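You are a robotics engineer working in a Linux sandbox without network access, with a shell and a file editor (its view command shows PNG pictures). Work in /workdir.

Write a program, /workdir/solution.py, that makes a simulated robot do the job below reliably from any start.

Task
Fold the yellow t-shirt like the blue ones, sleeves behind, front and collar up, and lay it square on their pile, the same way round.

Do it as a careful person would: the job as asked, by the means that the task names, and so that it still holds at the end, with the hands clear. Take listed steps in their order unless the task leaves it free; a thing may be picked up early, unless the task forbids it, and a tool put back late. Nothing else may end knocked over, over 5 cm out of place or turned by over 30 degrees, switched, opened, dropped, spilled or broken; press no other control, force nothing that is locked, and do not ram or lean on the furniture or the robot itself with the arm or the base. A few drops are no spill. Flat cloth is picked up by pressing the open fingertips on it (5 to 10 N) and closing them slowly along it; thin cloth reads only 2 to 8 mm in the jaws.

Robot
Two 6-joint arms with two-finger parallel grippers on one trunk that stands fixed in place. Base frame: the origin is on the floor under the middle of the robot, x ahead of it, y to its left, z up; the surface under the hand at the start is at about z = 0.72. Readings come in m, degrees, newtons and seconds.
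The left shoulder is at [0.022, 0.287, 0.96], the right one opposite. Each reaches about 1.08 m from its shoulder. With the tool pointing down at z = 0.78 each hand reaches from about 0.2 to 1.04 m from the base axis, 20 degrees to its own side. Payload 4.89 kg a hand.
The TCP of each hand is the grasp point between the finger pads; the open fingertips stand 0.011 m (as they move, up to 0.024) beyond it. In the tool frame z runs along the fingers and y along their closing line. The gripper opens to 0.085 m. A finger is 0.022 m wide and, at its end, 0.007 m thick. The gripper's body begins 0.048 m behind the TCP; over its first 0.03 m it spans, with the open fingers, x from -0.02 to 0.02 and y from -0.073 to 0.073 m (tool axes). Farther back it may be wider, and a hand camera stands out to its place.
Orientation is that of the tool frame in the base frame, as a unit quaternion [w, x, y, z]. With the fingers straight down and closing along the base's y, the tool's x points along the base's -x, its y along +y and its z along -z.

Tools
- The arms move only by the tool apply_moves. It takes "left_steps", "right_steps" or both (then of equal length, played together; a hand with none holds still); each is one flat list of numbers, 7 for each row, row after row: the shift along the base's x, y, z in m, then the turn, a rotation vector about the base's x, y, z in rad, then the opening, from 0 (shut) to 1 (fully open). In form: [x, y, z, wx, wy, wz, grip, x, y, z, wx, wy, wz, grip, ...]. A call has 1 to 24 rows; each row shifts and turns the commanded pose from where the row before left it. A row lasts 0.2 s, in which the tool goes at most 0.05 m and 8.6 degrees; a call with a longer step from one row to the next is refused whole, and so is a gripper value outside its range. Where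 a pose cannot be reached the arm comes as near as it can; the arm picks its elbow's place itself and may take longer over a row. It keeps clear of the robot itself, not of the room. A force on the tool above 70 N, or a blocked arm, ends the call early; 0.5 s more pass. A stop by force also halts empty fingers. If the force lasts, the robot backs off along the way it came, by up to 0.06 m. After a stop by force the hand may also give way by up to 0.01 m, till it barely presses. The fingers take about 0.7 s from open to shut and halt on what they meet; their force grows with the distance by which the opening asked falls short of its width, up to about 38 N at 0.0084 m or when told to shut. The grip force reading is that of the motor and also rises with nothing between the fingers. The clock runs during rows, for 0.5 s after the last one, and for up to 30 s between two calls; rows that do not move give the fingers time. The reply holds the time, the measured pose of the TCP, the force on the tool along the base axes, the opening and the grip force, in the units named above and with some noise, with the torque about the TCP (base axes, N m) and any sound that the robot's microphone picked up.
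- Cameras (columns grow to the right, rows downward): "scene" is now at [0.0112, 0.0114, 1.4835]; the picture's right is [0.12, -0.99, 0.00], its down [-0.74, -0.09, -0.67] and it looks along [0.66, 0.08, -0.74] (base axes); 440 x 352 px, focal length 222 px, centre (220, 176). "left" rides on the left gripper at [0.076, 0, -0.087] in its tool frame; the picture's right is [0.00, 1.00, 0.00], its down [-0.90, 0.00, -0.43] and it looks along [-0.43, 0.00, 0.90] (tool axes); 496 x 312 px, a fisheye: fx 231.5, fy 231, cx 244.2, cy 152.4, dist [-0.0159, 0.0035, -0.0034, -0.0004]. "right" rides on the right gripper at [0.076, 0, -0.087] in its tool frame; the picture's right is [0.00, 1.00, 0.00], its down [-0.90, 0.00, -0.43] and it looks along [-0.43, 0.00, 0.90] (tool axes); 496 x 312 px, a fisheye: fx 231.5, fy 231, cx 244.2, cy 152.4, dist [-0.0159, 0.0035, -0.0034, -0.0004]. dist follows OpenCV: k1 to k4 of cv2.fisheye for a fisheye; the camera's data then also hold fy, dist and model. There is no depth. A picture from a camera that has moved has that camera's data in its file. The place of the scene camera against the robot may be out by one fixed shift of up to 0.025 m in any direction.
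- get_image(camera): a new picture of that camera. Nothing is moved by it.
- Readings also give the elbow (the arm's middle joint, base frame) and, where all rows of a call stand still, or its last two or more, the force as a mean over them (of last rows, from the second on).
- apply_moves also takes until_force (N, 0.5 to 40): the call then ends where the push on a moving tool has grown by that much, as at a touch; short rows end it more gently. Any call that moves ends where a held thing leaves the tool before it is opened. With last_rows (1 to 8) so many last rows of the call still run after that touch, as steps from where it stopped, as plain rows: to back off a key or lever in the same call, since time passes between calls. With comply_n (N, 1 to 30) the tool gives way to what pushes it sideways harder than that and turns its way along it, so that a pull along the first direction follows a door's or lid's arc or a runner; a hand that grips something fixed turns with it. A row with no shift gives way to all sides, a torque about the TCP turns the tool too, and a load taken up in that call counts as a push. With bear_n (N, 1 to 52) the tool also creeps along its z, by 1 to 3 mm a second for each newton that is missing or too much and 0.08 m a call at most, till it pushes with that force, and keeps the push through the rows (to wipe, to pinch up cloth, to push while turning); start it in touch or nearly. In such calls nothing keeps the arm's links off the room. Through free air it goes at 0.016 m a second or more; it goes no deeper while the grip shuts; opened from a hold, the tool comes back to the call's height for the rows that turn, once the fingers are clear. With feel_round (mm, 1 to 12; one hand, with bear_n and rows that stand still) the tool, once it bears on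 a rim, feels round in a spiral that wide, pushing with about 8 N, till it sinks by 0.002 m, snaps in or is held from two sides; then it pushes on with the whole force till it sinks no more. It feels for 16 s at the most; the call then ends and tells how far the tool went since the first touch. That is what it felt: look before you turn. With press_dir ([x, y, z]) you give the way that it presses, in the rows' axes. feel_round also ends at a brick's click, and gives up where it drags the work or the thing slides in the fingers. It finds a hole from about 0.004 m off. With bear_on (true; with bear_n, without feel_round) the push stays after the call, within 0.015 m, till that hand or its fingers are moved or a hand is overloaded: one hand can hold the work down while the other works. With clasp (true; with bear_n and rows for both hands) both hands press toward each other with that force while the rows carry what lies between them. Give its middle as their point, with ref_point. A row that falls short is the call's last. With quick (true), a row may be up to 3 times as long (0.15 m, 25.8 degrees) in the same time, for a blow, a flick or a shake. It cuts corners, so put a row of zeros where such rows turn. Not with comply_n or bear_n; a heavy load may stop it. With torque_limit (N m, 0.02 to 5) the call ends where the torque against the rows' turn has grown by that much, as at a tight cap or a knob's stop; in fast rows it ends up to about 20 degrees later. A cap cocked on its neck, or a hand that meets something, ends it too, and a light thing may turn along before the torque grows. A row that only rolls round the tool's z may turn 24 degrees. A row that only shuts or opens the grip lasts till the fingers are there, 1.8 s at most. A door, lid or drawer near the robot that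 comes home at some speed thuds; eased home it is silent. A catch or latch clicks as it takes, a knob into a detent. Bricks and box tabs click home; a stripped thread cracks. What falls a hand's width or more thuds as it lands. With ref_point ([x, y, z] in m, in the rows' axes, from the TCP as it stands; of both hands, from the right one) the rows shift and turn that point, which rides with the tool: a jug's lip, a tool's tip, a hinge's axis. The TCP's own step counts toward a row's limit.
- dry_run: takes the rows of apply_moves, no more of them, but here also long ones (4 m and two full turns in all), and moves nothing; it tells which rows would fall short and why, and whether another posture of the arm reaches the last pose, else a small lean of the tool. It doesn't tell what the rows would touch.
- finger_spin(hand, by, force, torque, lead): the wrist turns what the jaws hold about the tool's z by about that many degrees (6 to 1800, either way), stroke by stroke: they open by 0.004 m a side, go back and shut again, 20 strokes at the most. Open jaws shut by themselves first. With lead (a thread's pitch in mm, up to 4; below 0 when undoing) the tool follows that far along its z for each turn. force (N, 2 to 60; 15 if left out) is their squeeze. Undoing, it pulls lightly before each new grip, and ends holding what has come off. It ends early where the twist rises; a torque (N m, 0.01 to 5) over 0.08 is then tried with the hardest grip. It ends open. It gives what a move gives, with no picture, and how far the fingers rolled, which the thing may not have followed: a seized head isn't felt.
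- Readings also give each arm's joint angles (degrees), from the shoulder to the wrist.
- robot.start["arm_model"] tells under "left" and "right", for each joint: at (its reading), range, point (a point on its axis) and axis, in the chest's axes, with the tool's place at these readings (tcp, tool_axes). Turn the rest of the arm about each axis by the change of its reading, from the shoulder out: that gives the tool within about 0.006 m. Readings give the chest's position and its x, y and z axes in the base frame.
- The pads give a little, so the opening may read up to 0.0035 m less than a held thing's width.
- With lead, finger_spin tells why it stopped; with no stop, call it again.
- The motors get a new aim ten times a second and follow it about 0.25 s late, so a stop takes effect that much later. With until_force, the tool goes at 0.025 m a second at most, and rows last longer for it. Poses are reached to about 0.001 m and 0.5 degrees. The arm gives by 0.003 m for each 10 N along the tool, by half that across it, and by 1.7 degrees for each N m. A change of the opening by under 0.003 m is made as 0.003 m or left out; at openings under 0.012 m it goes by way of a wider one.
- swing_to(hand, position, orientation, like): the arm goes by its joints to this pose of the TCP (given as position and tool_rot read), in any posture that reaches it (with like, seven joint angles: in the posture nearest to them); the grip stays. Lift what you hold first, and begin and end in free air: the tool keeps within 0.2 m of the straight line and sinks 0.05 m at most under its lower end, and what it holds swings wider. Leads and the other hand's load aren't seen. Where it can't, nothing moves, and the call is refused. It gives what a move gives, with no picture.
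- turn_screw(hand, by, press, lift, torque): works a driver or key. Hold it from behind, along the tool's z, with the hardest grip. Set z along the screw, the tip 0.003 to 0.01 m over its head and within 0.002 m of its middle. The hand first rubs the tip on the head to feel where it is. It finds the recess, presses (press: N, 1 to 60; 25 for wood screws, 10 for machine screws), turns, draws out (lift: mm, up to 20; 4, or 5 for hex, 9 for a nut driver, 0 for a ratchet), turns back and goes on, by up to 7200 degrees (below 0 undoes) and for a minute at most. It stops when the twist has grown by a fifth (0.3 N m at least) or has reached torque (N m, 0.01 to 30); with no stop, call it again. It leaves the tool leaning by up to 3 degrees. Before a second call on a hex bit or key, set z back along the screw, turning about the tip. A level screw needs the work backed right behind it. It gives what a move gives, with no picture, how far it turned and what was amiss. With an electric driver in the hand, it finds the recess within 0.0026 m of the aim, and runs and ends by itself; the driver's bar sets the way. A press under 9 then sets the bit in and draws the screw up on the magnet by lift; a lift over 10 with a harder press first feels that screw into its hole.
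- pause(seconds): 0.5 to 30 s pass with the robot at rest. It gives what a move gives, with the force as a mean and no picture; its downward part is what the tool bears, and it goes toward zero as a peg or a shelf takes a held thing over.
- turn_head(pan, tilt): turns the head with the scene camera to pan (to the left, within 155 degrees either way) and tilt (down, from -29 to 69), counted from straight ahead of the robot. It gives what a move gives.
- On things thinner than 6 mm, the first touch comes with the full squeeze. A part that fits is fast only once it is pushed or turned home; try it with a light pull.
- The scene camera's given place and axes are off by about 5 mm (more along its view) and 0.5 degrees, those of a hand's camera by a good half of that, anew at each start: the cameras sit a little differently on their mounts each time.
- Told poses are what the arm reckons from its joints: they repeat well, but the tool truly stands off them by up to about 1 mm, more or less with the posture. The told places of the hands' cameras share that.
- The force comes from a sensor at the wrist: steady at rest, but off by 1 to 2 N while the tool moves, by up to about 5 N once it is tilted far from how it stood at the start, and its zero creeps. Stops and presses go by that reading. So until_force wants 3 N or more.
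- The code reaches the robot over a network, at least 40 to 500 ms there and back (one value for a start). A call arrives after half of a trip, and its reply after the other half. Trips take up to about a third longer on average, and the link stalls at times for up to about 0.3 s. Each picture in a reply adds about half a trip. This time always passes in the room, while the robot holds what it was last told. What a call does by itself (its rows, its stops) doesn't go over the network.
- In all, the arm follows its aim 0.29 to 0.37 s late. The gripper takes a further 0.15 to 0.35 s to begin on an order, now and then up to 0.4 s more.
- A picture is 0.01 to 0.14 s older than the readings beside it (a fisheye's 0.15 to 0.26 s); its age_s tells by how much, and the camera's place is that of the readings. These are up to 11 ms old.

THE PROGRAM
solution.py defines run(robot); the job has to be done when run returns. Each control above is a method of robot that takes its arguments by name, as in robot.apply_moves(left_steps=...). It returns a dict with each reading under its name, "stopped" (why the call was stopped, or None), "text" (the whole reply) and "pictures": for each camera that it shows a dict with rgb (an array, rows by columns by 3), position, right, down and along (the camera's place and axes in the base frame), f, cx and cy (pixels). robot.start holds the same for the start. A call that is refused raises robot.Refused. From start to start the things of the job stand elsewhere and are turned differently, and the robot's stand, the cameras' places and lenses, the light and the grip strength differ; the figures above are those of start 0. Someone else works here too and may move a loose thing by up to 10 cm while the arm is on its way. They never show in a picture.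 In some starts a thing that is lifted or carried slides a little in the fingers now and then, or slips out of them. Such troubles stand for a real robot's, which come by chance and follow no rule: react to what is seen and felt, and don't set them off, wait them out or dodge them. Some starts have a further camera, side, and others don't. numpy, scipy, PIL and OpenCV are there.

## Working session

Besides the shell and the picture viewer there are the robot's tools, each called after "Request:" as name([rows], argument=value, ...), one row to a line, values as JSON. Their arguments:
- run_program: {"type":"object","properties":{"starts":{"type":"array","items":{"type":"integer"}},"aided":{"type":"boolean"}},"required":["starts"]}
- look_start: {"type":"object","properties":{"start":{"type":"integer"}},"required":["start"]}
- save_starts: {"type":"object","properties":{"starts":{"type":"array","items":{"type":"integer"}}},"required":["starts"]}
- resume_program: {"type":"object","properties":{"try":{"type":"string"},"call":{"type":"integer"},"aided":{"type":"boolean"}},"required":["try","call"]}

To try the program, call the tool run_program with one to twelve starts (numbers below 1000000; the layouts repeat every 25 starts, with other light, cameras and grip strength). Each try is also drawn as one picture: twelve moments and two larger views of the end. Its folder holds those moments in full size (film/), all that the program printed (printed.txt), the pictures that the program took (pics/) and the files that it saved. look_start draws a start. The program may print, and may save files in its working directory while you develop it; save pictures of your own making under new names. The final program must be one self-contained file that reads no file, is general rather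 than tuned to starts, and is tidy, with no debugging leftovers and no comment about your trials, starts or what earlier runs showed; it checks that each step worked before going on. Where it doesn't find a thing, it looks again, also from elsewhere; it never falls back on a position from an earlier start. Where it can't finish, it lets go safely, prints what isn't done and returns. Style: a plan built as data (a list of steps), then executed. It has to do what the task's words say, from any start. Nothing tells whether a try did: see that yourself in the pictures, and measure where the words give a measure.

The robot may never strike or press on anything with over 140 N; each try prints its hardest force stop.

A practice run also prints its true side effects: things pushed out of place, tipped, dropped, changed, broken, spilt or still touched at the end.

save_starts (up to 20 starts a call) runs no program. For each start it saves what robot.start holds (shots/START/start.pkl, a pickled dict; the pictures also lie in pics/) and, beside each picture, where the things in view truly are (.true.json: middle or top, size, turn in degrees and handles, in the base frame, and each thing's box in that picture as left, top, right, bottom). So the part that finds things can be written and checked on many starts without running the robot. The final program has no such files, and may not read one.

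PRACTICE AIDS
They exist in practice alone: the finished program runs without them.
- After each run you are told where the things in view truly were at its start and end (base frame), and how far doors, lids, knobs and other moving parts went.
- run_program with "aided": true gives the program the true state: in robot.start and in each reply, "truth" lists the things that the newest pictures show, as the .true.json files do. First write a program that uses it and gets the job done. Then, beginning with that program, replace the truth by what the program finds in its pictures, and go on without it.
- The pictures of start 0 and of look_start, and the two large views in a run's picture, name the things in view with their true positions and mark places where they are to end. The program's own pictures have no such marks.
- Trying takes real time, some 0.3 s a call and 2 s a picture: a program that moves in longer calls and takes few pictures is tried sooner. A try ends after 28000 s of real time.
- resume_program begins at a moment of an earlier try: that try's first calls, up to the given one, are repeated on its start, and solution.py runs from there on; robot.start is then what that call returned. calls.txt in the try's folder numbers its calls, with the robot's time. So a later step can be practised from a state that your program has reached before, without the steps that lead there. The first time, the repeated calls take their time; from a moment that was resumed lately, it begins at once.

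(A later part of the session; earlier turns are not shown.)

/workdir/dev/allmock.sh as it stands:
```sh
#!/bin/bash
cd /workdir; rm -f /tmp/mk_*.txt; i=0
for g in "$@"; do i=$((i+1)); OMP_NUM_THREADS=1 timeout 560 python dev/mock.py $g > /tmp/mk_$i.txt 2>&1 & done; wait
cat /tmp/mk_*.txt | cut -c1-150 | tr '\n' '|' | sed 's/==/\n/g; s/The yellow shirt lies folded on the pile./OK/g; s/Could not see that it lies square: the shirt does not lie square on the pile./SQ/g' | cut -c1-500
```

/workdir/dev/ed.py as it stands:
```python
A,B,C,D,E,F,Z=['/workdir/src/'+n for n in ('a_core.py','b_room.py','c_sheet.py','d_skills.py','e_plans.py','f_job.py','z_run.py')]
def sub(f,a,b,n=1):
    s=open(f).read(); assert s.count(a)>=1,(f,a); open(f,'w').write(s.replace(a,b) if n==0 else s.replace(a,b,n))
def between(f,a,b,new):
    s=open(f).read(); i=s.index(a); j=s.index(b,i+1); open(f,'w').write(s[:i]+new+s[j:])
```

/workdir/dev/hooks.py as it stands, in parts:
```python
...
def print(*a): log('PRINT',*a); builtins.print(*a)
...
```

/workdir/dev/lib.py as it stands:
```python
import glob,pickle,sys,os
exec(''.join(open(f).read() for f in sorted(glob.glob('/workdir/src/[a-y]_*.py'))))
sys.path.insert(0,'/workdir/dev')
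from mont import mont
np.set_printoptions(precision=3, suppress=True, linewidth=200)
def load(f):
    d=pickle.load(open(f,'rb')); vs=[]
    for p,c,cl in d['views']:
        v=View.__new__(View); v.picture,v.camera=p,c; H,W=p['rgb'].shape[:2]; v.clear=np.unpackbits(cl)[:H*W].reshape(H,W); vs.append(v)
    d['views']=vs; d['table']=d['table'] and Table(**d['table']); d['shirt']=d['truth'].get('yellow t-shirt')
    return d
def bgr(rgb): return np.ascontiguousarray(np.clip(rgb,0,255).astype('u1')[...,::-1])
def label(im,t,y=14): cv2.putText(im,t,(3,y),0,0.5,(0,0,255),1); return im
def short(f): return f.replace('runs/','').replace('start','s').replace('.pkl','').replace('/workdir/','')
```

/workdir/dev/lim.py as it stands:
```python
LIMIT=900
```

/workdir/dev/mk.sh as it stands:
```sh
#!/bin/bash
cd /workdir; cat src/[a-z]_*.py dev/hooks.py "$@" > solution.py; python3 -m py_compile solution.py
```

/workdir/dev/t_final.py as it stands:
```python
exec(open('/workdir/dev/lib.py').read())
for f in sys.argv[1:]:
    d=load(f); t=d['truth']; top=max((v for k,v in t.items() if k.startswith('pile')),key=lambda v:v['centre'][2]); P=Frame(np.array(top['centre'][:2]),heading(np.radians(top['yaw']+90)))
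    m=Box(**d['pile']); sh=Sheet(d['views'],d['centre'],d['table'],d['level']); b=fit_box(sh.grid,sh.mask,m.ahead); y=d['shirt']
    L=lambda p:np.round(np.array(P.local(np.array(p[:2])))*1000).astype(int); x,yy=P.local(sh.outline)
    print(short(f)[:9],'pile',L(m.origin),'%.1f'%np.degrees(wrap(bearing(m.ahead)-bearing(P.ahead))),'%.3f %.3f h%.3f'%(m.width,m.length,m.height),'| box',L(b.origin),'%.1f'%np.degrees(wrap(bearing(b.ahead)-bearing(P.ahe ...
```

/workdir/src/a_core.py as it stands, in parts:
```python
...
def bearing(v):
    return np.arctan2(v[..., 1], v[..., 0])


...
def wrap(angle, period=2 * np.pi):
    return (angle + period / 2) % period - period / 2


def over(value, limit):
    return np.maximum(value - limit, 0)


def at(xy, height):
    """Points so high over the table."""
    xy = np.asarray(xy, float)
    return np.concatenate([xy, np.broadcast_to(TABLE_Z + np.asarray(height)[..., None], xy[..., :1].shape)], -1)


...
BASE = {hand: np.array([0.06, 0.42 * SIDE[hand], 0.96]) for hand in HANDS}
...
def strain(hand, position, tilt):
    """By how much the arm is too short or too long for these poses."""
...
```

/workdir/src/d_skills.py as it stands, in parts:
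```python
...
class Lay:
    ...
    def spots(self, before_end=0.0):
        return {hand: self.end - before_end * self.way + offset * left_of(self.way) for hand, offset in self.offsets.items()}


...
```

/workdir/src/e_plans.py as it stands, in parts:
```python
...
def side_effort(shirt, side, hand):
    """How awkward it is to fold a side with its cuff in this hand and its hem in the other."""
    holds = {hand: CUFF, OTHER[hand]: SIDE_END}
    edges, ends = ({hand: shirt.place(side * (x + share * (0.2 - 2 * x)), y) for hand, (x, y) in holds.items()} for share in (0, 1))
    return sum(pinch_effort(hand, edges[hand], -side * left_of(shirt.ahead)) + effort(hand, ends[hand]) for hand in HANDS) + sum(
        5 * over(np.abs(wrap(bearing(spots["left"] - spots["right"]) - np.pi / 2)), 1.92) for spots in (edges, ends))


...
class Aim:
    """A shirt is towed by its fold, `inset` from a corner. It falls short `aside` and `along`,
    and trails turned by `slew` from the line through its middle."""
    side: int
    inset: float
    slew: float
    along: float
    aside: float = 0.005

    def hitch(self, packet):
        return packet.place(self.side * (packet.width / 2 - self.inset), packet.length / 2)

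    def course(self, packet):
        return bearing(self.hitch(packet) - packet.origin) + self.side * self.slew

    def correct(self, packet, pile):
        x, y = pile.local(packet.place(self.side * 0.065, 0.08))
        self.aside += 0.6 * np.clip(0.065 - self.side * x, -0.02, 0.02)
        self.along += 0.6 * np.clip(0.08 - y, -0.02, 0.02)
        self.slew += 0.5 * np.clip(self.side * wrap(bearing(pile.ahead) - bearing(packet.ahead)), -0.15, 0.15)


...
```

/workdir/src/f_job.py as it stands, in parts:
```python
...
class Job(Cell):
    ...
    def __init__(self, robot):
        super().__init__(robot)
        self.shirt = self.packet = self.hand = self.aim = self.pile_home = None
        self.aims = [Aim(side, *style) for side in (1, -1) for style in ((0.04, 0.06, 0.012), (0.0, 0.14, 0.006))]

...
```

```bash
cd /workdir && python dev/mock.py 16 > /dev/null 2>&1; ls -t log.txt /tmp/log.txt mock*/log.txt /tmp/*/log.txt 2>/dev/null | head -2; sed -n 1,30p dev/mock.py | cut -c1-200; tail -30 dev/mock.py | cut -c1-220
```

```text
/tmp/log.txt
/tmp/mock/log.txt
import sys,pickle,time,os,json
exec(open('/workdir/solution.py').read())
L=pickle.load(open('/workdir/dev/layouts.pkl','rb'))
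L[9]=dict(table=vars(Table(heading(np.radians(-45)),.48,1.225,-.8,.6)),pile=np.array([.148,-.877]),ahead=heading(np.radians(-59)))
L[7]=dict(table=vars(Table(heading(np.radians(45)),.433,1.18,-.84,.557)),pile=np.array([.9,.14]),ahead=heading(np.radians(25)))
L[10]=dict(table=vars(Table(heading(np.radians(45)),.48,1.23,-.854,.561)),pile=np.array([.88,.11]),ahead=heading(np.radians(65)))
L[12]['table'].update(right=-.756,left=.639)
L[16]=dict(table=pickle.load(open('/workdir/runs/028_start16/v01_lay_by_far_tips.pkl','rb'))['table'])
for n,(c,a) in pickle.load(open('/workdir/dev/piles.pkl','rb')).items(): L[n].update(pile=c,ahead=a)
HALF=np.array([(0,.012),(.025,.009),(.046,0),(.137,.045),(.248,.108),(.203,.188),(.162,.176),(.159,.43),(0,.43)])
TEE=np.vstack([HALF,(HALF*[-1,1])[::-1]])
def texture(poly,up,seams,col=(215,185,50)):
    px=lambda p:np.round((np.asarray(p)+[.4,.1])*1000).astype(np.int32)
    m=np.zeros((800,800),'u1'); cv2.fillPoly(m,[px(poly)],1); t=np.zeros((800,800,3),'u1'); t[:]=col
    for k,s in {**YOKE,**TAIL}.items():
        n=k if isinstance(k,str) else k[0]
        if s.kind=='seam' and n in seams and (up or n!='front neck'): cv2.polylines(t,[px(s.points)],False,tuple(int(c*.7) for c in col),3)
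    return t,m
ALL=('back neck','front neck','armhole','stitch')
rect=lambda w,a,b:[(-w,a),(w,a),(w,b),(-w,b)]
class Mock:
    class Refused(Exception): pass
    def __init__(s,n):
        s.start=pickle.load(open(f'/workdir/shots/{n}/start.pkl','rb')); d=L[n]
        s.table=Table(**d['table']); s.pile=Frame(d['pile']+.11*d['ahead'],d['ahead']); s.ptex=texture(rect(.09,0,.215),1,ALL[:2],(120,160,200))
        s.r={k:v for k,v in s.start.items() if k!='pictures'}; s.r['text']=''
        c=np.array(json.load(open(f'/workdir/shots/{n}/pics/000_scene.true.json'))['things'][0]['centre'][:2])
        s.set(Frame(c,heading(1.)),rect(.08,-.09,.1),0,()); s.held={h:False for h in HANDS}
    def set(s,frame,poly,up,seams,z=0.724): s.frame,s.poly,s.up,s.seams,s.z=frame,np.array(poly),up,seams,z; s.tex=texture(poly,up,seams)
    def R(s,h): w,x,y,z=s.r[h+'_tool_rot']; return Rotation.from_quat([x,y,z,w])
    elif 'lay_by_end' in c: m.set(Frame(lay.end+.07*lay.way,lay.way) if lay.hang<.38 else Frame(lay.end-.4*lay.way,-lay.way),np.clip(TEE,[-.2,-1],1),int(not m.up),ALL)
    else:
        a=heading(bearing(lay.way)+RNG.choice([0.5,-.5,2.6,3.7])); m.set(Frame(lay.end-.14*lay.way+.16*a,a),np.clip(TEE,-1,[1,.3]),RNG.integers(2),ALL)
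Job.lay_down=wrapped
_fo=Job.fold_over
def wrapped(self,targets,*a,**k):
    m=SPY[0]._r; x=m.frame.local(self.arms.pose[list(targets)[0]].position[:2])[0]; _fo(self,targets,*a,**k)
    if 'fold_hem' in caller(): m.set(m.frame,rect(.09,0,.21),0,(),.73)
    else:
        p=m.poly.copy(); sg=np.sign(x); p[:,0]=sg*np.minimum(p[:,0]*sg,.088); m.set(m.frame,p,0,ALL)
Job.fold_over=wrapped
_sl=Job.slide
def wrapped(self,hand,spot,stops):
    _sl(self,hand,spot,stops); m=SPY[0]._r; x,y=m.frame.local(spot); end,turn=stops[-1]; f=Frame(end,heading(bearing(m.frame.ahead)+turn)); m.frame=Frame(f.place(-x,-y),f.ahead)
Job.slide=wrapped
_tow=Job.tow
def wrapped(self,hand,side,goal,heights):
    _tow(self,hand,side,goal,heights); m=SPY[0]._r; on='draw_onto_pile' in caller(); m.n=getattr(m,'n',0)+1
    a=heading(bearing(goal.ahead)+0.2*(m.n==1)); m.frame=Frame(goal.origin+.108*a,a); m.z=.772 if on else .73
Job.tow=wrapped
_pp=Job.push_pile
def wrapped(self,shift):
    m=SPY[0]._r; d=shift*left_of(self.pile.ahead); _pp(self,shift); m.pile=Frame(m.pile.origin+d,m.pile.ahead)
    if m.z>.76: m.frame=Frame(m.frame.origin+d,m.frame.ahead)
Job.push_pile=wrapped
find_table=lambda *a:SPY[0]._r.table
os.makedirs('/tmp/mock',exist_ok=True)
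for n in map(int,sys.argv[1:]):
    os.makedirs(f'/tmp/mock/{n}',exist_ok=True); os.chdir(f'/tmp/mock/{n}'); os.system('rm -f *'); SAVED[0]=0; RNG=np.random.default_rng(n)
    m=Mock(n); builtins.print('== start',n); t=time.process_time(); run(m); builtins.print('cpu',round(time.process_time()-t))
```

```bash
cd /workdir && for n in 16 11; do awk '/fold_side/{f=1} f{print} /fold_hem/{if(f) exit}' /tmp/mock/$n/log.txt | grep -v "pic \|SAVE\|area" | cut -c1-260 | head -30; echo; done
```

```text
> [42 104s] fold_side 1 True 
> [42 104s] pinch {right:Grip(edge=[ 0.728 -0.06 ] inward=[ 0.326 -0.945] bite=0.026 rake=0.070 top=0.015 outside=0.012 turn=0.000 force=4.500) left:Grip(edge=[ 0.502 -0.213] inward=[ 0.326 -0.945] bite=0.020 rake=0.070 top=0.015 outside=0.012 turn=0.000 force
  43 106.9 fold/pinch/squeeze/travel/travel l[ 0.501 -0.214  0.761] F[0. 0. 0.] o32.0 r[ 0.736 -0.064  0.761] F[0. 0. 0.] o37.8 
  44 109.2 fold_side/fold/pinch/squeeze r[ 0.736 -0.064  0.741] F[0. 0. 0.] o37.8 touch
  45 111.5 fold_side/fold/pinch/squeeze l[ 0.501 -0.214  0.741] F[0. 0. 0.] o32.0 touch
  46 113.2 fold_side/fold/pinch/squeeze l[ 0.506 -0.23   0.738] F[0. 0. 0.] o3.0 r[ 0.739 -0.082  0.74 ] F[0. 0. 0.] o3.0 
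> [46 113s] fold_over {right:Throw(target=[ 0.812 -0.313] height=0.012 wipe=0.035) left:Throw(target=[ 0.544 -0.335] height=0.012 wipe=0.015)} 0.220 
  47 115.9 fold_side/fold/fold_over l[ 0.541 -0.338  0.757] F[0. 0. 0.] o3.0 r[ 0.82  -0.319  0.754] F[0. 0. 0.] o3.0 
  48 119.0 see_in_place/see/look/travel/travel l[ 0.695 -0.127  1.131] F[0. 0. 0.] o85.0 r[ 0.745 -0.404  1.103] F[0. 0. 0.] o85.0 
< find M([ 0.928 -0.247],21,s0.51 colla0.92 back 0.91 front-0.00 shoul0.69 shoul0.85)
> [50 120s] fold_side -1 False 
> [50 120s] pinch {right:Grip(edge=[ 0.86  -0.473] inward=[-0.285  0.959] bite=0.026 rake=0.070 top=0.015 outside=0.012 turn=0.000 force=4.500)} 
  51 122.5 fold/pinch/squeeze/travel/travel l[0.54  0.42  1.085] F[0. 0. 0.] o85.0 r[ 0.858 -0.468  0.759] F[0. 0. 0.] o38.0 
  52 124.8 fold_side/fold/pinch/squeeze r[ 0.858 -0.468  0.739] F[0. 0. 0.] o38.0 touch
  53 126.5 fold_side/fold/pinch/squeeze r[ 0.853 -0.45   0.738] F[0. 0. 0.] o3.0 
> [53 127s] fold_over {right:Throw(target=[ 0.8  -0.27] height=0.019 wipe=0.035)} 0.220 
  54 128.8 fold_side/fold/fold_over r[ 0.797 -0.261  0.762] F[0. 0. 0.] o3.0 
  55 132.5 fold_side/see/look/travel/travel l[ 0.695 -0.131  1.131] F[0. 0. 0.] o85.0 r[ 0.744 -0.408  1.103] F[0. 0. 0.] o85.0 
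> [57 133s] pinch {right:Grip(edge=[ 0.581 -0.447] inward=[-0.285  0.959] bite=0.020 rake=0.070 top=0.015 outside=0.012 turn=0.000 force=4.500)} 
  58 136.0 fold/pinch/squeeze/travel/travel l[0.54  0.42  1.085] F[0. 0. 0.] o85.0 r[ 0.58  -0.444  0.76 ] F[0. 0. 0.] o32.0 
  59 138.3 fold_side/fold/pinch/squeeze r[ 0.58  -0.444  0.74 ] F[0. 0. 0.] o32.0 touch
  60 140.0 fold_side/fold/pinch/squeeze r[ 0.576 -0.429  0.738] F[0. 0. 0.] o3.0 
> [60 140s] fold_over {right:Throw(target=[ 0.584 -0.456] height=0.012 wipe=0.015)} 0.220 
  61 142.1 fold_side/fold/fold_over r[ 0.586 -0.465  0.755] F[0. 0. 0.] o3.0 
  62 145.8 see_in_place/see/look/travel/travel l[ 0.695 -0.131  1.131] F[0. 0. 0.] o85.0 r[ 0.744 -0.408  1.103] F[0. 0. 0.] o85.0 
< find M([ 0.928 -0.242],18,s0.44 colla0.87 back 0.89 front-0.00 shoul0.54 shoul0.51)
> [64 146s] fold_hem 

> [49 116s] fold_side 1 True 
> [49 116s] pinch {left:Grip(edge=[0.928 0.331] inward=[-0.1   -0.995] bite=0.026 rake=0.070 top=0.015 outside=0.012 turn=0.000 force=4.500) right:Grip(edge=[0.656 0.279] inward=[-0.1   -0.995] bite=0.020 rake=0.070 top=0.015 outside=0.012 turn=0.000 force=4.5
  50 118.0 fold/pinch/squeeze/travel/travel l[0.927 0.325 0.759] F[0. 0. 0.] o38.0 r[0.651 0.277 0.762] F[0. 0. 0.] o32.0 
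  51 120.3 fold_side/fold/pinch/squeeze l[0.927 0.325 0.739] F[0. 0. 0.] o38.0 touch
  52 122.6 fold_side/fold/pinch/squeeze r[0.651 0.277 0.742] F[0. 0. 0.] o32.0 touch
  53 124.3 fold_side/fold/pinch/squeeze l[0.925 0.307 0.738] F[0. 0. 0.] o3.0 r[0.649 0.261 0.739] F[0. 0. 0.] o3.0 
> [53 124s] fold_over {left:Throw(target=[0.9   0.054] height=0.012 wipe=0.035) right:Throw(target=[0.644 0.153] height=0.012 wipe=0.015)} 0.220 
  54 127.0 fold_side/fold/fold_over l[0.895 0.047 0.755] F[0. 0. 0.] o3.0 r[0.638 0.145 0.754] F[0. 0. 0.] o3.0 
  55 131.1 see_in_place/see/look/travel/travel l[0.796 0.221 1.116] F[0. 0. 0.] o85.0 r[ 0.788 -0.04   1.123] F[0. 0. 0.] o85.0 
< find M([1.03  0.078],-4,s0.52 colla0.91 back 0.89 front-0.00 shoul0.70 shoul0.93)
> [57 132s] fold_side -1 False 
> [57 132s] pinch {right:Grip(edge=[ 0.878 -0.105] inward=[0.116 0.993] bite=0.026 rake=0.070 top=0.015 outside=0.012 turn=0.000 force=4.500) left:Grip(edge=[ 0.622 -0.035] inward=[0.116 0.993] bite=0.020 rake=0.070 top=0.015 outside=0.012 turn=0.000 force=4.5
  58 134.2 fold/pinch/squeeze/travel/travel l[ 0.622 -0.033  0.76 ] F[0. 0. 0.] o32.0 r[ 0.883 -0.064  0.759] F[0. 0. 0.] o38.0 
  59 136.5 fold_side/fold/pinch/squeeze r[ 0.883 -0.064  0.739] F[0. 0. 0.] o38.0 touch
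  60 138.8 fold_side/fold/pinch/squeeze l[ 0.622 -0.033  0.74 ] F[0. 0. 0.] o32.0 touch
  61 140.5 fold_side/fold/pinch/squeeze l[ 0.624 -0.017  0.738] F[0. 0. 0.] o3.0 r[ 0.885 -0.045  0.738] F[0. 0. 0.] o3.0 
> [61 141s] fold_over {right:Throw(target=[0.897 0.057] height=0.019 wipe=0.035) left:Throw(target=[0.636 0.086] height=0.012 wipe=0.015)} 0.220 
  62 142.6 fold_side/fold/fold_over l[0.637 0.095 0.755] F[0. 0. 0.] o3.0 r[0.888 0.06  0.762] F[0. 0. 0.] o3.0 
  63 145.7 see_in_place/see/look/travel/travel l[0.794 0.219 1.116] F[0. 0. 0.] o85.0 r[ 0.785 -0.042  1.123] F[0. 0. 0.] o85.0 
< find M([1.031 0.082],-12,s0.40 colla0.84 back 0.89 front0.00 shoul0.07 shoul0.72)
> [65 146s] fold_hem 
```

```bash
cd /workdir && cat > /tmp/e2.py <<'EOF'
exec(open('/workdir/dev/ed.py').read())
sub(E,'        5 * over(np.abs(wrap(bearing(spots["left"] - spots["right"]) - np.pi / 2)), 1.92)','        15 * over(np.abs(wrap(bearing(spots["left"] - spots["right"]) - np.pi / 2)), 1.92)')
EOF
python3 /tmp/e2.py && dev/mk.sh dev/lim.py && dev/allmock.sh "12 3" "10 11" "7 21" "9 16" | sed 's/ *NEAR[^|]*|//g'; for n in 12 3 10 11 7 21 9 16; do echo $n; grep -E "hoist Lay.*hang=0.(359|400)|< flat_shirt F" /tmp/mock/$n/log.txt | cut -c1-170 | tail -3; awk '/fold_side/{f=1} f{print} /fold_hem/{if(f) exit}' /tmp/mock/$n/log.txt | grep -c "fold_over {"; done
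```

```text
 start 12|  REACH 192.19999999999865 left [0.464 0.452 0.766] 0.05632279344225535|  REACH 192.39999999999864 left [0.457 0.452 0.762] 0.05696629554419588|  REACH 193.1999999999986 left [0.447 0.454 0.801] 0.08857410368657956|  REACH 193.39999999999858 left [0.452 0.455 0.813] 0.0878771773987923|SQ|OK|t 302 calls 138|cpu 14|
 start 3|SQ|OK|t 259 calls 120|cpu 15|
 start 10|SQ|OK|t 263 calls 123|cpu 13|
 start 11|SQ|OK|t 272 calls 127|cpu 15|
 start 7|SQ|OK|t 253 calls 117|cpu 14|
 start 21|SQ|OK|t 247 calls 112|cpu 14|
 start 9|SQ|OK|t 268 calls 120|cpu 13|
 start 16|SQ|  NEAR 228.79999999999723 right [ 0.161 -0.706  0
12
< flat_shirt F([0.902 0.266],-18.2)
> [52 125s] hoist Lay(end=[0.812 0.312] way=[ 0.978 -0.208] run=0.400 hang=0.400 offsets={left:0.135 right:-0.135} splay=0. cost=7.765) 
< flat_shirt F([0.42  0.395],168.2)
3
3
< flat_shirt F([1.033 0.064],0.2)
> [44 102s] hoist Lay(end=[0.963 0.013] way=[1. 0.] run=0.448 hang=0.400 offsets={left:0.135 right:-0.135} splay=0. cost=7.116) 
< flat_shirt F([0.562 0.011],-179.8)
2
10
> [35 84s] hoist Lay(end=[0.812 0.338] way=[ 0.951 -0.309] run=0.359 hang=0.359 offsets={left:0.127 right:-0.127} splay=0. cost=7.611) 
< flat_shirt F([0.876 0.311],-19.0)
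4
11
< flat_shirt F([0.597 0.278],155.5)
> [44 103s] hoist Lay(end=[0.963 0.088] way=[ 0.951 -0.309] run=0.402 hang=0.359 offsets={left:0.127 right:-0.127} splay=0. cost=7.185) 
< flat_shirt F([1.026 0.061],-19.0)
3
7
> [35 83s] hoist Lay(end=[0.787 0.338] way=[ 0.995 -0.105] run=0.359 hang=0.359 offsets={left:0.127 right:-0.127} splay=0. cost=5.634) 
< flat_shirt F([0.858 0.331],-5.7)
3
21
> [36 86s] hoist Lay(end=[0.963 0.013] way=[1. 0.] run=0.448 hang=0.400 offsets={left:0.135 right:-0.135} splay=0. cost=6.990) 
< flat_shirt F([0.562 0.011],-179.8)
2
9
> [37 92s] hoist Lay(end=[ 0.887 -0.238] way=[0.951 0.309] run=0.448 hang=0.400 offsets={left:0.135 right:-0.135} splay=0. cost=6.281) 
< flat_shirt F([ 0.506 -0.364],-161.5)
3
16
> [37 91s] hoist Lay(end=[ 0.863 -0.213] way=[0.914 0.407] run=0.402 hang=0.359 offsets={left:0.127 right:-0.127} splay=0. cost=4.872) 
< flat_shirt F([ 0.927 -0.18 ],24.7)
3
```

```bash
cd /workdir && grep -B8 -A3 -E "^  [0-9]+ 19[2-5]\." /tmp/mock/12/log.txt | grep -v "pic " | cut -c1-250 | head -30; sed -n 135,171p src/a_core.py
```

```text
def radius(hand, xy):
    return norm(xy[..., :2] - BASE[hand][:2])


def outward(hand, xy):
    return unit(xy[..., :2] - BASE[hand][:2])


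def arm_plane(hand, wrist):
    """The level axes along and across the plane in which the arm bends."""
    swing = SIDE[hand] * np.arcsin(np.minimum(WRIST_SIDE / radius(hand, wrist), 1.0))
    along = heading(bearing(outward(hand, wrist)) + swing)
    return at(along, -TABLE_Z), at(left_of(along), -TABLE_Z)


def strain(hand, position, tilt):
    """By how much the arm is too short or too long for these poses."""
    axis = finger_axis(tilt)
    wrist = position - HAND_LENGTH * axis
    along, across = arm_plane(hand, wrist)
    end = wrist - WRIST_OUT * unit(np.cross(axis, across)) - BASE[hand]
    length = np.hypot(dot(end, along), end[..., 2])
    return over(length, LONGEST) + over(SHORTEST, length)


@lru_cache(None)
def lean_table(centimetres):
    radii = np.arange(0.16, 1.25, 0.01)
    points = at(BASE["left"][:2] + np.outer(radii, [1, 0]), centimetres / 100)
    fits = strain("left", points[:, None], np.outer(LEANS, [1, 0])) == 0
    return radii, np.where(fits.any(-1), LEANS[fits.argmax(-1)], 2.0)


def lean_needed(hand, xy, height=0.0):
    """The least lean of the fingers, away from the arm's base, that reaches these points; 2 if none does."""
    return np.interp(radius(hand, xy), *lean_table(round(height * 100)))
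```

```bash
cd /workdir && python dev/mock.py 12 | head -8;  grep -v "pic \|SAVE\|area" /tmp/mock/12/log.txt | awk '/fold_hem/{f=1} f{print} /turn_over/{if(f) exit}' | cut -c1-300; grep -n "REACH" -B3 dev/mock.py | cut -c1-220; sed -n 100,134p src/a_core.py
```

```text
== start 12
  REACH 192.19999999999865 left [0.464 0.452 0.766] 0.05632279344225535
  REACH 192.39999999999864 left [0.457 0.452 0.762] 0.05696629554419588
  REACH 193.1999999999986 left [0.447 0.454 0.801] 0.08857410368657956
  REACH 193.39999999999858 left [0.452 0.455 0.813] 0.0878771773987923
Could not see that it lies square: the shirt does not lie square on the pile.
The yellow shirt lies folded on the pile.
t 302 calls 138
> [79 179s] fold_hem 
> [79 179s] pinch {left:Grip(edge=[0.854 0.372] inward=[-0.98   0.199] bite=0.035 rake=0.070 top=0.025 outside=0.012 turn=0.000 force=4.500) right:Grip(edge=[0.828 0.242] inward=[-0.98   0.199] bite=0.035 rake=0.070 top=0.025 outside=0.012 turn=0.000 force=4.500)} 
  80 181.6 fold_hem/pinch/squeeze/travel/travel l[0.845 0.374 0.768] F[0. 0. 0.] o47.0 r[0.813 0.233 0.771] F[0. 0. 0.] o46.8 
  81 183.9 fold_hem/pinch/squeeze l[0.845 0.374 0.738] F[0. 0. 0.] o47.0 touch
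  82 186.2 fold_hem/pinch/squeeze r[0.813 0.233 0.741] F[0. 0. 0.] o46.8 touch
  83 187.9 fold_hem/pinch/squeeze l[0.822 0.378 0.738] F[0. 0. 0.] o3.0 r[0.791 0.24  0.74 ] F[0. 0. 0.] o3.0 
> [83 188s] fold_over {left:Throw(target=[0.507 0.445] height=0.025 wipe=0.035) right:Throw(target=[0.481 0.319] height=0.025 wipe=0.035)} 0.340 
  84 191.2 fold_hem/fold_over l[0.498 0.447 0.768] F[0. 0. 0.] o3.0 r[0.47  0.308 0.764] F[0. 0. 0.] o3.0 
  85 196.3 see_packet/see/look/travel/travel l[0.557 0.47  1.003] F[0. 0. 0.] o85.0 r[0.582 0.264 1.023] F[0. 0. 0.] o85.0 
  PACKET B([0.524 0.374],168.4,0.181x0.213,h0.000)
> [87 197s] turn_over 
37-                r=rows[i]; assert norm(r[:3])<=(.15 if quick else .05) and np.degrees(norm(r[3:6]))<=(25.8 if quick else 8.6) and 0<=r[6]<=1
38-                p=np.array(s.r[h+'_position'])+r[:3]; R=Rotation.from_rotvec(r[3:6])*s.R(h); x,y,z,w=R.as_quat(); ax=R.apply([0,0,1]); tip=p+SHUT_TIPS*ax
39-                st=strain(h,tip,unit(ax[:2])*np.arccos(min(1,-ax[2])))
40:                if st>0.02: builtins.print('  REACH',s.r['t'],h,p,st)
ROLL_RANGE = 2.8
POINTING_DOWN = Rotation.from_quat([0, 1, 0, 0])
UPRIGHT = np.zeros(2)
SPLAYS, ARM_GAP = (0.0, 0.12, 0.24, 0.36), 0.018
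SPLAY_PAIRS = sorted(({"left": a, "right": b} for a in SPLAYS for b in SPLAYS), key=lambda pair: norm([*pair.values()]))
LEANS = np.radians(np.concatenate([np.arange(0, 60, 0.75), -np.arange(0.75, 30, 0.75)]))


@dataclass
class Pose:
    """`position` is where the fingertips meet when shut. At yaw 0 the hand's camera looks ahead;
    `tilt` is the level vector that the fingers lean towards."""
    position: np.ndarray
    yaw: float
    tilt: np.ndarray
    opening: float

    def rotation(self):
        lean = Rotation.from_rotvec([self.tilt[1], -self.tilt[0], 0])
        return lean * Rotation.from_rotvec([0, 0, self.yaw]) * POINTING_DOWN

    def towards(self, other, share):
        return Pose(*(a + share * (b - a) for a, b in zip(vars(self).values(), vars(other).values())))


def finger_axis(tilt):
    angle = norm(tilt)[..., None]
    return np.concatenate([np.sin(angle) * unit(tilt), -np.cos(angle)], -1)


def tips_short(opening):
    """How far open fingertips stay behind the place where they meet; the fingers swing on an arc."""
    return 0.057 * (0.997 - np.sqrt(1 - (opening / 0.114 - 0.087) ** 2))
```

```bash
cd /workdir && sed -n 88,100p src/a_core.py; cat > /tmp/t.py <<'EOF'
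exec(open('/workdir/dev/lib.py').read())
for r in (0.36,0.39,0.42,0.44,0.46,0.48,0.5):
  for z in (0.025,0.1):
    p=at(BASE['left'][:2]+[r,0],z); T=np.radians(np.arange(-30,90,5))
    print(r,z,np.round(1000*strain('left',p,np.outer(T,[1,0]))).astype(int))
EOF
python3 /tmp/t.py
```

```text
        """How far points lie outside the box; negative inside."""
        x, y = self.local(xy)
        a, b = np.abs(x) - self.width / 2, np.abs(y) - self.length / 2
        return np.hypot(over(a, 0), over(b, 0)) + np.minimum(np.maximum(a, b), 0)


# ---------------------------------------------------------------- kinematics

SHUT_TIPS = 0.0248
UPPER_ARM, FOREARM, WRIST_SIDE, WRIST_OUT, HAND_LENGTH = 0.425, 0.392, 0.134, 0.0997, 0.2422 + SHUT_TIPS
BASE = {hand: np.array([0.06, 0.42 * SIDE[hand], 0.96]) for hand in HANDS}
LONGEST, SHORTEST = UPPER_ARM + FOREARM - 0.022, 0.20
ROLL_RANGE = 2.8
0.36 0.025 [  0   0   0   0   0   0   0   0  12  38  62  85 104 118 123 118 105  87  71  57  41  23   4   0]
0.36 0.1 [  0   0   0   0   0   0   0   0   0  13  40  68  95 123 151 178 179 146 100  97  89  78  63  46]
0.39 0.025 [ 0  0  0  0  0  0  0  0  0  4 28 49 68 82 89 89 82 68 50 30 12 23  4  0]
0.39 0.1 [  0   0   0   0   0   0   0   0   0   0  10  37  62  87 110 129 140 138 125 105  84  78  63  46]
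0.42 0.025 [ 0  0  0  0  0  0  0  0  0  0  0 15 33 47 55 58 53 42 27  7  0  0  0  0]
0.42 0.1 [ 0  0  0  0  0  0  0  0  0  0  0  5 29 52 72 88 97 99 91 76 56 32  5  0]
0.44 0.025 [ 0  0  0  0  0  0  0  0  0  0  0  0 10 24 33 36 33 24 10  0  0  0  0  0]
0.44 0.1 [ 0  0  0  0  0  0  0  0  0  0  0  0  7 29 48 63 72 74 68 55 37 15  0  0]
0.46 0.025 [ 0  0  0  0  0  0  0  0  0  0  0  0  0  2 11 15 13  6  0  0  0  0  0  0]
0.46 0.1 [ 0  0  0  0  0  0  0  0  0  0  0  0  0  7 25 39 47 50 45 34 18  0  0  0]
0.48 0.025 [0 0 0 0 0 0 0 0 0 0 0 0 0 0 0 0 0 0 0 0 0 0 0 0]
0.48 0.1 [ 0  0  0  0  0  0  0  0  0  0  0  0  0  0  2 15 24 26 23 13  0  0  0  0]
0.5 0.025 [0 0 0 0 0 0 0 0 0 0 0 0 0 0 0 0 0 0 0 0 0 0 0 0]
0.5 0.1 [0 0 0 0 0 0 0 0 0 0 0 0 0 0 0 0 1 4 1 0 0 0 0 0]
```

```bash
cd /workdir && cat > /tmp/e3.py <<'EOF'
exec(open('/workdir/dev/ed.py').read())
sub(A,'LEANS = np.radians(np.concatenate([np.arange(0, 60, 0.75), -np.arange(0.75, 30, 0.75)]))','LEANS = np.radians(sorted(np.arange(-30, 60, 0.75), key=abs))')
sub(F,'((0.04, 0.06, 0.012), (0.0, 0.14, 0.006))','((0.04, 0.06, 0.015), (0.0, 0.14, 0.011))')
EOF
python3 /tmp/e3.py && dev/mk.sh dev/lim.py && dev/allmock.sh "12 3 0 5" "10 11 1 22" "7 21 2 24" "9 16 4 20" | sed 's/ *NEAR[^|]*|//g'; echo; python3 dev/t_final.py $(ls runs/041_*/v*check_stack.pkl) | cut -c1-200; grep -h TOW runs/041_*/log.txt
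```

```text
 start 12|SQ|OK|t 300 calls 138|cpu 16|
 start 3|SQ|SQ|OK|t 309 calls 146|cpu 17|
 start 0|  GAP 105.5 -0.002 ['see', 'look', 'travel', 'travel']|  GAP 121.9 0.001 ['see', 'look', 'travel', 'travel']|SQ|OK|t 250 calls 113|cpu 16|
 start 5|SQ|OK|t 247 calls 112|cpu 15|
 start 10|SQ|OK|t 263 calls 123|cpu 15|
 start 11|SQ|OK|t 272 calls 127|cpu 15|
 start 1|SQ|OK|t 245 calls 113|cpu 15|
 start 22|SQ|SQ|SQ|OK|t 360 calls 172|cpu 22|
 start 7|SQ|OK|t 253 calls 117|cpu 14|
 start 21|SQ|SQ|OK|t 297 calls 138|cpu 16|
 start 2|SQ|OK|t 263 calls 120|cpu 18|
 start 24|  GAP 142.4 0.0 ['see', 'look', 'travel', 'travel']|  GAP 142.6 0.002 ['see', 'look', 'travel', 'travel']|SQ|OK|t 265 calls 121|cpu 16|
 start 9|SQ|OK|t 268 calls 120|cpu 14|
 start 16|SQ|  NEAR 228.79999999999723 right [ 0.16  -0.706  0
 start 4|SQ|SQ|OK|t 300 calls 140|cpu 18|
 start 20|SQ|OK|t 277 calls 127|cpu 17|

041_s38/v pile [ 3 -2] -0.8 0.190 0.228 h0.039 | box [0 1] 0.8 0.189 0.233 ext x [-95.  96.] y [-123.  120.] | true mid [ 2 12] neck [   3 -114] hem (np.int64(41), np.int64(-81), 4) (np.int64(-30), np
041_s41/v pile [ 7 -1] -0.2 0.186 0.228 h0.033 | box [ 4 -2] -0.9 0.181 0.223 ext x [-94.  97.] y [-121.  112.] | true mid [2 8] neck [ -13 -113] hem (np.int64(20), np.int64(-85), 10) (np.int64(-14), 
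041_s44/v pile [ 3 -4] -0.4 0.188 0.230 h0.036 | box [ 5 -8] -0.1 0.201 0.228 ext x [-99. 108.] y [-131.  107.] | true mid [4 5] neck [  -9 -121] hem (np.int64(53), np.int64(-65), 6) (np.int64(-30), n
041_s45/v pile [ 2 -1] -0.3 0.187 0.228 h0.033 | box [ 9 -2] 2.9 0.189 0.221 ext x [-92. 109.] y [-125.  109.] | true mid [7 9] neck [   8 -108] hem (np.int64(56), np.int64(-102), 4) (np.int64(-31), n
041_s46/v pile [-2  0] -0.3 0.188 0.230 h0.030 | box [-6 -7] -2.4 0.200 0.223 ext x [-112.   98.] y [-127.  111.] | true mid [1 0] neck [  -2 -117] hem (np.int64(50), np.int64(-104), 3) (np.int64(-45)
041_s49/v pile [2 0] -0.4 0.190 0.230 h0.036 | box [5 4] 0.7 0.193 0.225 ext x [-93. 108.] y [-117.  118.] | true mid [ 4 13] neck [ -14 -108] hem (np.int64(65), np.int64(-92), 6) (np.int64(-17), np.i
041_s50/v pile [ 4 -7] -0.9 0.187 0.228 h0.033 | box [  6 -11] -2.0 0.198 0.233 ext x [-100.  114.] y [-136.  109.] | true mid [6 4] neck [  -8 -122] hem (np.int64(64), np.int64(-84), 4) (np.int64(-32
041_s61/v pile [ 2 -4] 0.9 0.188 0.231 h0.036 | box [ -1 -11] 0.8 0.198 0.211 ext x [-102.   98.] y [-136.   97.] | true mid [-3  2] neck [  -4 -104] hem (np.int64(81), np.int64(-123), 13) (np.int64(-
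TOW Aim(side=-1, inset=0.04, slew=0.06, along=0.012, aside=0.005)
TOW Aim(side=-1, inset=0.04, slew=0.06, along=0.012, aside=0.005)
TOW Aim(side=-1, inset=0.0, slew=0.14, along=0.006, aside=0.005)
TOW Aim(side=-1, inset=0.0, slew=0.14, along=0.006, aside=0.005)
TOW Aim(side=-1, inset=0.0, slew=0.14, along=0.006, aside=0.005)
TOW Aim(side=-1, inset=0.04, slew=0.06, along=0.012, aside=0.005)
TOW Aim(side=-1, inset=0.0, slew=0.14, along=0.006, aside=0.005)
TOW Aim(side=-1, inset=0.0, slew=0.14, along=0.006, aside=0.005)
```

```bash
cd /workdir && sed -i 's/    aside: float = 0.005/    aside: float = 0.008/' src/e_plans.py && dev/mk.sh dev/var.py && cat dev/var.py
```

```text
LIMIT=420
```

Request:
run_program(starts=[78,57,84,60,62,66,86,71,87,82,59,85], aided=true)

```text
start 78: the program ran to its end; ended at 421 s after 172 calls; force stops 0; side effects: child tee is still touched; picture: runs/042_start78/film.png
truly, at the start (base frame, m): yellow t-shirt middle [0.8, -0.09, 0.745], its own corners (two of the hem, then the upper outer ends) [[0.735, -0.106, 0.722], [0.805, -0.114, 0.747], [0.761, -0.016, 0.721], [0.797, -0.17, 0.721]], the middle of its top edge [0.853, -0.003, 0.721], 21% lying open; folded blue t-shirt middle [0.873, -0.352, 0.751], turned -59.0 degrees; folded blue t-shirt middle [0.868, -0.353, 0.73], turned -62.0 degrees
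truly, at the end (base frame, m): yellow t-shirt middle [0.8, -0.095, 1.038], its own corners (two of the hem, then the upper outer ends) [[0.796, -0.094, 0.833], [0.858, -0.141, 0.829], [0.827, -0.15, 1.023], [0.725, -0.096, 1.031]], the middle of its top edge [0.776, -0.077, 1.25], 10% lying open
time limit
t 420 calls 172

start 57: the program ran to its end; ended at 422 s after 182 calls; force stops 0; side effects: none; picture: runs/042_start57/film.png
truly, at the start (base frame, m): yellow t-shirt middle [0.507, 0.344, 0.745], its own corners (two of the hem, then the upper outer ends) [[0.468, 0.29, 0.722], [0.527, 0.328, 0.747], [0.43, 0.375, 0.721], [0.556, 0.28, 0.721]], the middle of its top edge [0.493, 0.444, 0.721], 20% lying open
truly, at the end (base frame, m): yellow t-shirt middle [0.648, 0.281, 0.735], its own corners (two of the hem, then the upper outer ends) [[0.549, 0.229, 0.724], [0.595, 0.349, 0.728], [0.627, 0.318, 0.737], [0.619, 0.317, 0.73]], the middle of its top edge [0.532, 0.315, 0.722], 30% lying open; folded blue t-shirt middle [0.91, 0.138, 0.751], turned -28.0 degrees; folded blue t-shirt middle [0.9, 0.143, 0.73], turned -32.0 degrees
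Could not line it up beside the pile: the shirt is not folded neatly: it is not square, its collar does not show in the middle.
time limit
t 422 calls 182

start 84: the program ran to its end; ended at 421 s after 185 calls; force stops 0; side effects: none; picture: runs/042_start84/film.png
truly, at the start (base frame, m): yellow t-shirt middle [0.36, -0.562, 0.745], its own corners (two of the hem, then the upper outer ends) [[0.313, -0.514, 0.722], [0.341, -0.578, 0.747], [0.403, -0.491, 0.721], [0.289, -0.599, 0.721]], the middle of its top edge [0.461, -0.564, 0.721], 21% lying open
truly, at the end (base frame, m): yellow t-shirt middle [0.689, -0.266, 0.726], its own corners (two of the hem, then the upper outer ends) [[0.869, -0.076, 0.738], [0.898, -0.345, 0.733], [0.587, -0.309, 0.731], [0.539, -0.103, 0.705]], the middle of its top edge [0.51, -0.354, 0.724], 76% lying open
Could not see that it lies square: the shirt is not folded neatly: its size is off.
Could not line it up beside the pile: the shirt is not folded neatly: its top is creased, its collar does not show in the middle.
Could not fold the first sleeve behind: the side did not fold straight.
time limit
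t 421 calls 185

start 60: the program ran to its end; ended at 423 s after 182 calls; force stops 0; side effects: child tee is still touched; picture: runs/042_start60/film.png
truly, at the start (base frame, m): yellow t-shirt middle [0.612, 0.397, 0.745], its own corners (two of the hem, then the upper outer ends) [[0.573, 0.342, 0.722], [0.631, 0.381, 0.747], [0.534, 0.427, 0.721], [0.661, 0.334, 0.721]], the middle of its top edge [0.595, 0.497, 0.721], 21% lying open
truly, at the end (base frame, m): yellow t-shirt middle [0.643, 0.428, 0.737], its own corners (two of the hem, then the upper outer ends) [[0.559, 0.496, 0.722], [0.583, 0.304, 0.722], [0.649, 0.315, 0.721], [0.639, 0.667, 0.739]], the middle of its top edge [0.695, 0.452, 0.724], 38% lying open
Could not line it up beside the pile: the shirt is not folded neatly: its collar does not show in the middle.
Could not line it up beside the pile: the shirt is not folded neatly: something sticks out.
time limit
t 423 calls 182

start 62: the program ran to its end; ended at 422 s after 185 calls; force stops 0; side effects: tee pile was pushed out of place; picture: runs/042_start62/film.png
truly, at the start (base frame, m): yellow t-shirt middle [0.491, 0.451, 0.745], its own corners (two of the hem, then the upper outer ends) [[0.466, 0.389, 0.722], [0.513, 0.44, 0.747], [0.408, 0.462, 0.721], [0.553, 0.402, 0.721]], the middle of its top edge [0.451, 0.545, 0.721], 21% lying open; folded blue t-shirt middle [0.756, 0.297, 0.751], turned -61.0 degrees
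truly, at the end (base frame, m): yellow t-shirt middle [0.606, 0.383, 0.729], its own corners (two of the hem, then the upper outer ends) [[0.84, 0.403, 0.726], [0.813, 0.292, 0.735], [0.475, 0.35, 0.743], [0.489, 0.44, 0.725]], the middle of its top edge [0.423, 0.434, 0.722], 51% lying open
Could not line it up beside the pile: the shirt is not folded neatly: its top is creased.
time limit
t 422 calls 185

start 66: the program ran to its end; ended at 280 s after 117 calls; force stops 0; side effects: none; picture: runs/042_start66/film.png
truly, at the start (base frame, m): yellow t-shirt middle [0.429, -0.513, 0.745], its own corners (two of the hem, then the upper outer ends) [[0.366, -0.49, 0.722], [0.419, -0.536, 0.747], [0.437, -0.43, 0.721], [0.382, -0.577, 0.721]], the middle of its top edge [0.521, -0.471, 0.721], 21% lying open
truly, at the end (base frame, m): yellow t-shirt middle [0.147, -0.823, 0.774], its own corners (two of the hem, then the upper outer ends) [[0.207, -0.904, 0.767], [0.095, -0.891, 0.765], [0.157, -0.892, 0.769], [0.15, -0.845, 0.766]], the middle of its top edge [0.173, -0.948, 0.763], 29% lying open; folded blue t-shirt middle [0.142, -0.838, 0.751], turned -165.0 degrees; folded blue t-shirt middle [0.147, -0.831, 0.73], turned -167.0 degrees
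The yellow shirt lies folded on the pile.
t 279 calls 117

start 86: the program ran to its end; ended at 326 s after 121 calls; force stops 0; side effects: none; picture: runs/042_start86/film.png
truly, at the start (base frame, m): yellow t-shirt middle [0.74, 0.071, 0.745], its own corners (two of the hem, then the upper outer ends) [[0.673, 0.082, 0.722], [0.734, 0.047, 0.747], [0.732, 0.154, 0.721], [0.705, -0.001, 0.721]], the middle of its top edge [0.822, 0.129, 0.721], 20% lying open
truly, at the end (base frame, m): yellow t-shirt middle [0.858, -0.229, 0.774], its own corners (two of the hem, then the upper outer ends) [[0.933, -0.148, 0.767], [0.961, -0.249, 0.768], [0.869, -0.158, 0.78], [0.851, -0.248, 0.77]], the middle of its top edge [0.968, -0.183, 0.763], 28% lying open; folded blue t-shirt middle [0.875, -0.228, 0.751], turned -67.0 degrees; folded blue t-shirt middle [0.872, -0.225, 0.73], turned -69.0 degrees
The yellow shirt lies folded on the pile.
t 325 calls 121

start 71: the program ran to its end; ended at 194 s after 86 calls; force stops 0; side effects: none; picture: runs/042_start71/film.png
truly, at the start (base frame, m): yellow t-shirt middle [0.849, -0.228, 0.745], its own corners (two of the hem, then the upper outer ends) [[0.783, -0.238, 0.722], [0.851, -0.253, 0.747], [0.816, -0.151, 0.721], [0.839, -0.307, 0.721]], the middle of its top edge [0.909, -0.146, 0.721], 21% lying open
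truly, at the end (base frame, m): yellow t-shirt middle [0.794, -0.663, 0.774], its own corners (two of the hem, then the upper outer ends) [[0.902, -0.664, 0.768], [0.864, -0.747, 0.774], [0.847, -0.67, 0.783], [0.808, -0.722, 0.77]], the middle of its top edge [0.892, -0.714, 0.763], 28% lying open; folded blue t-shirt middle [0.799, -0.661, 0.751], turned -113.0 degrees; folded blue t-shirt middle [0.797, -0.652, 0.73], turned -115.0 degrees
The yellow shirt lies folded on the pile.
t 194 calls 86

start 87: the program ran to its end; ended at 421 s after 189 calls; force stops 0; side effects: tee pile was pushed out of place; child tee is still touched; picture: runs/042_start87/film.png
truly, at the start (base frame, m): yellow t-shirt middle [0.491, 0.451, 0.745], its own corners (two of the hem, then the upper outer ends) [[0.466, 0.389, 0.722], [0.513, 0.44, 0.747], [0.408, 0.462, 0.721], [0.553, 0.402, 0.721]], the middle of its top edge [0.451, 0.545, 0.721], 21% lying open; folded blue t-shirt middle [0.756, 0.297, 0.751], turned -61.0 degrees; folded blue t-shirt middle [0.752, 0.299, 0.73], turned -64.0 degrees
truly, at the end (base frame, m): yellow t-shirt middle [0.525, 0.352, 0.732], its own corners (two of the hem, then the upper outer ends) [[0.635, 0.414, 0.723], [0.596, 0.305, 0.724], [0.554, 0.283, 0.743], [0.529, 0.313, 0.731]], the middle of its top edge [0.655, 0.352, 0.722], 29% lying open
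Could not line it up beside the pile: the shirt is not folded neatly: its collar does not show in the middle.
Could not line it up beside the pile: the shirt is not folded neatly: something sticks out.
time limit
t 421 calls 189

start 82: the program ran to its end; ended at 225 s after 101 calls; force stops 0; side effects: none; picture: runs/042_start82/film.png
truly, at the start (base frame, m): yellow t-shirt middle [0.507, 0.344, 0.745], its own corners (two of the hem, then the upper outer ends) [[0.468, 0.29, 0.722], [0.527, 0.328, 0.747], [0.43, 0.375, 0.721], [0.556, 0.28, 0.721]], the middle of its top edge [0.493, 0.444, 0.721], 20% lying open; folded blue t-shirt middle [0.9, 0.139, 0.751], turned -30.0 degrees
truly, at the end (base frame, m): yellow t-shirt middle [0.896, 0.13, 0.775], its own corners (two of the hem, then the upper outer ends) [[0.891, 0.234, 0.776], [0.99, 0.132, 0.776], [0.937, 0.121, 0.773], [0.951, 0.126, 0.776]], the middle of its top edge [0.964, 0.224, 0.763], 27% lying open; folded blue t-shirt middle [0.906, 0.132, 0.751], turned -31.0 degrees; folded blue t-shirt middle [0.894, 0.144, 0.73], turned -32.0 degrees
The yellow shirt lies folded on the pile.
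t 225 calls 101

start 59: the program ran to its end; ended at 422 s after 172 calls; force stops 0; side effects: child tee is still touched; picture: runs/042_start59/film.png
truly, at the start (base frame, m): yellow t-shirt middle [0.36, -0.562, 0.745], its own corners (two of the hem, then the upper outer ends) [[0.313, -0.514, 0.722], [0.341, -0.578, 0.747], [0.403, -0.491, 0.721], [0.289, -0.599, 0.721]], the middle of its top edge [0.461, -0.564, 0.721], 21% lying open
truly, at the end (base frame, m): yellow t-shirt middle [0.39, -1.056, 0.733], its own corners (two of the hem, then the upper outer ends) [[0.444, -1.089, 0.725], [0.351, -1.151, 0.73], [0.442, -1.051, 0.731], [0.445, -1.1, 0.724]], the middle of its top edge [0.45, -1.167, 0.722], 28% lying open; folded blue t-shirt middle [0.148, -0.877, 0.751], turned -149.0 degrees; folded blue t-shirt middle [0.147, -0.875, 0.73], turned -151.0 degrees
Could not line it up beside the pile: the shirt is not folded neatly: something sticks out.
time limit
t 422 calls 172

start 85: the program ran to its end; ended at 422 s after 150 calls; force stops 0; side effects: child tee is still touched; picture: runs/042_start85/film.png
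truly, at the start (base frame, m): yellow t-shirt middle [0.611, 0.397, 0.745], its own corners (two of the hem, then the upper outer ends) [[0.573, 0.342, 0.722], [0.631, 0.381, 0.747], [0.534, 0.427, 0.721], [0.661, 0.334, 0.721]], the middle of its top edge [0.595, 0.497, 0.721], 21% lying open
truly, at the end (base frame, m): yellow t-shirt middle [0.669, 0.423, 0.733], its own corners (two of the hem, then the upper outer ends) [[0.677, 0.431, 0.722], [0.58, 0.2, 0.725], [0.678, 0.307, 0.722], [0.714, 0.672, 0.753]], the middle of its top edge [0.702, 0.434, 0.753], 45% lying open; folded blue t-shirt middle [0.891, 0.095, 0.73], turned -54.0 degrees; folded blue t-shirt middle [0.895, 0.096, 0.751], turned -53.0 degrees
Could not line it up beside the pile: the shirt is not folded neatly: it is not square.
time limit
t 421 calls 150
```

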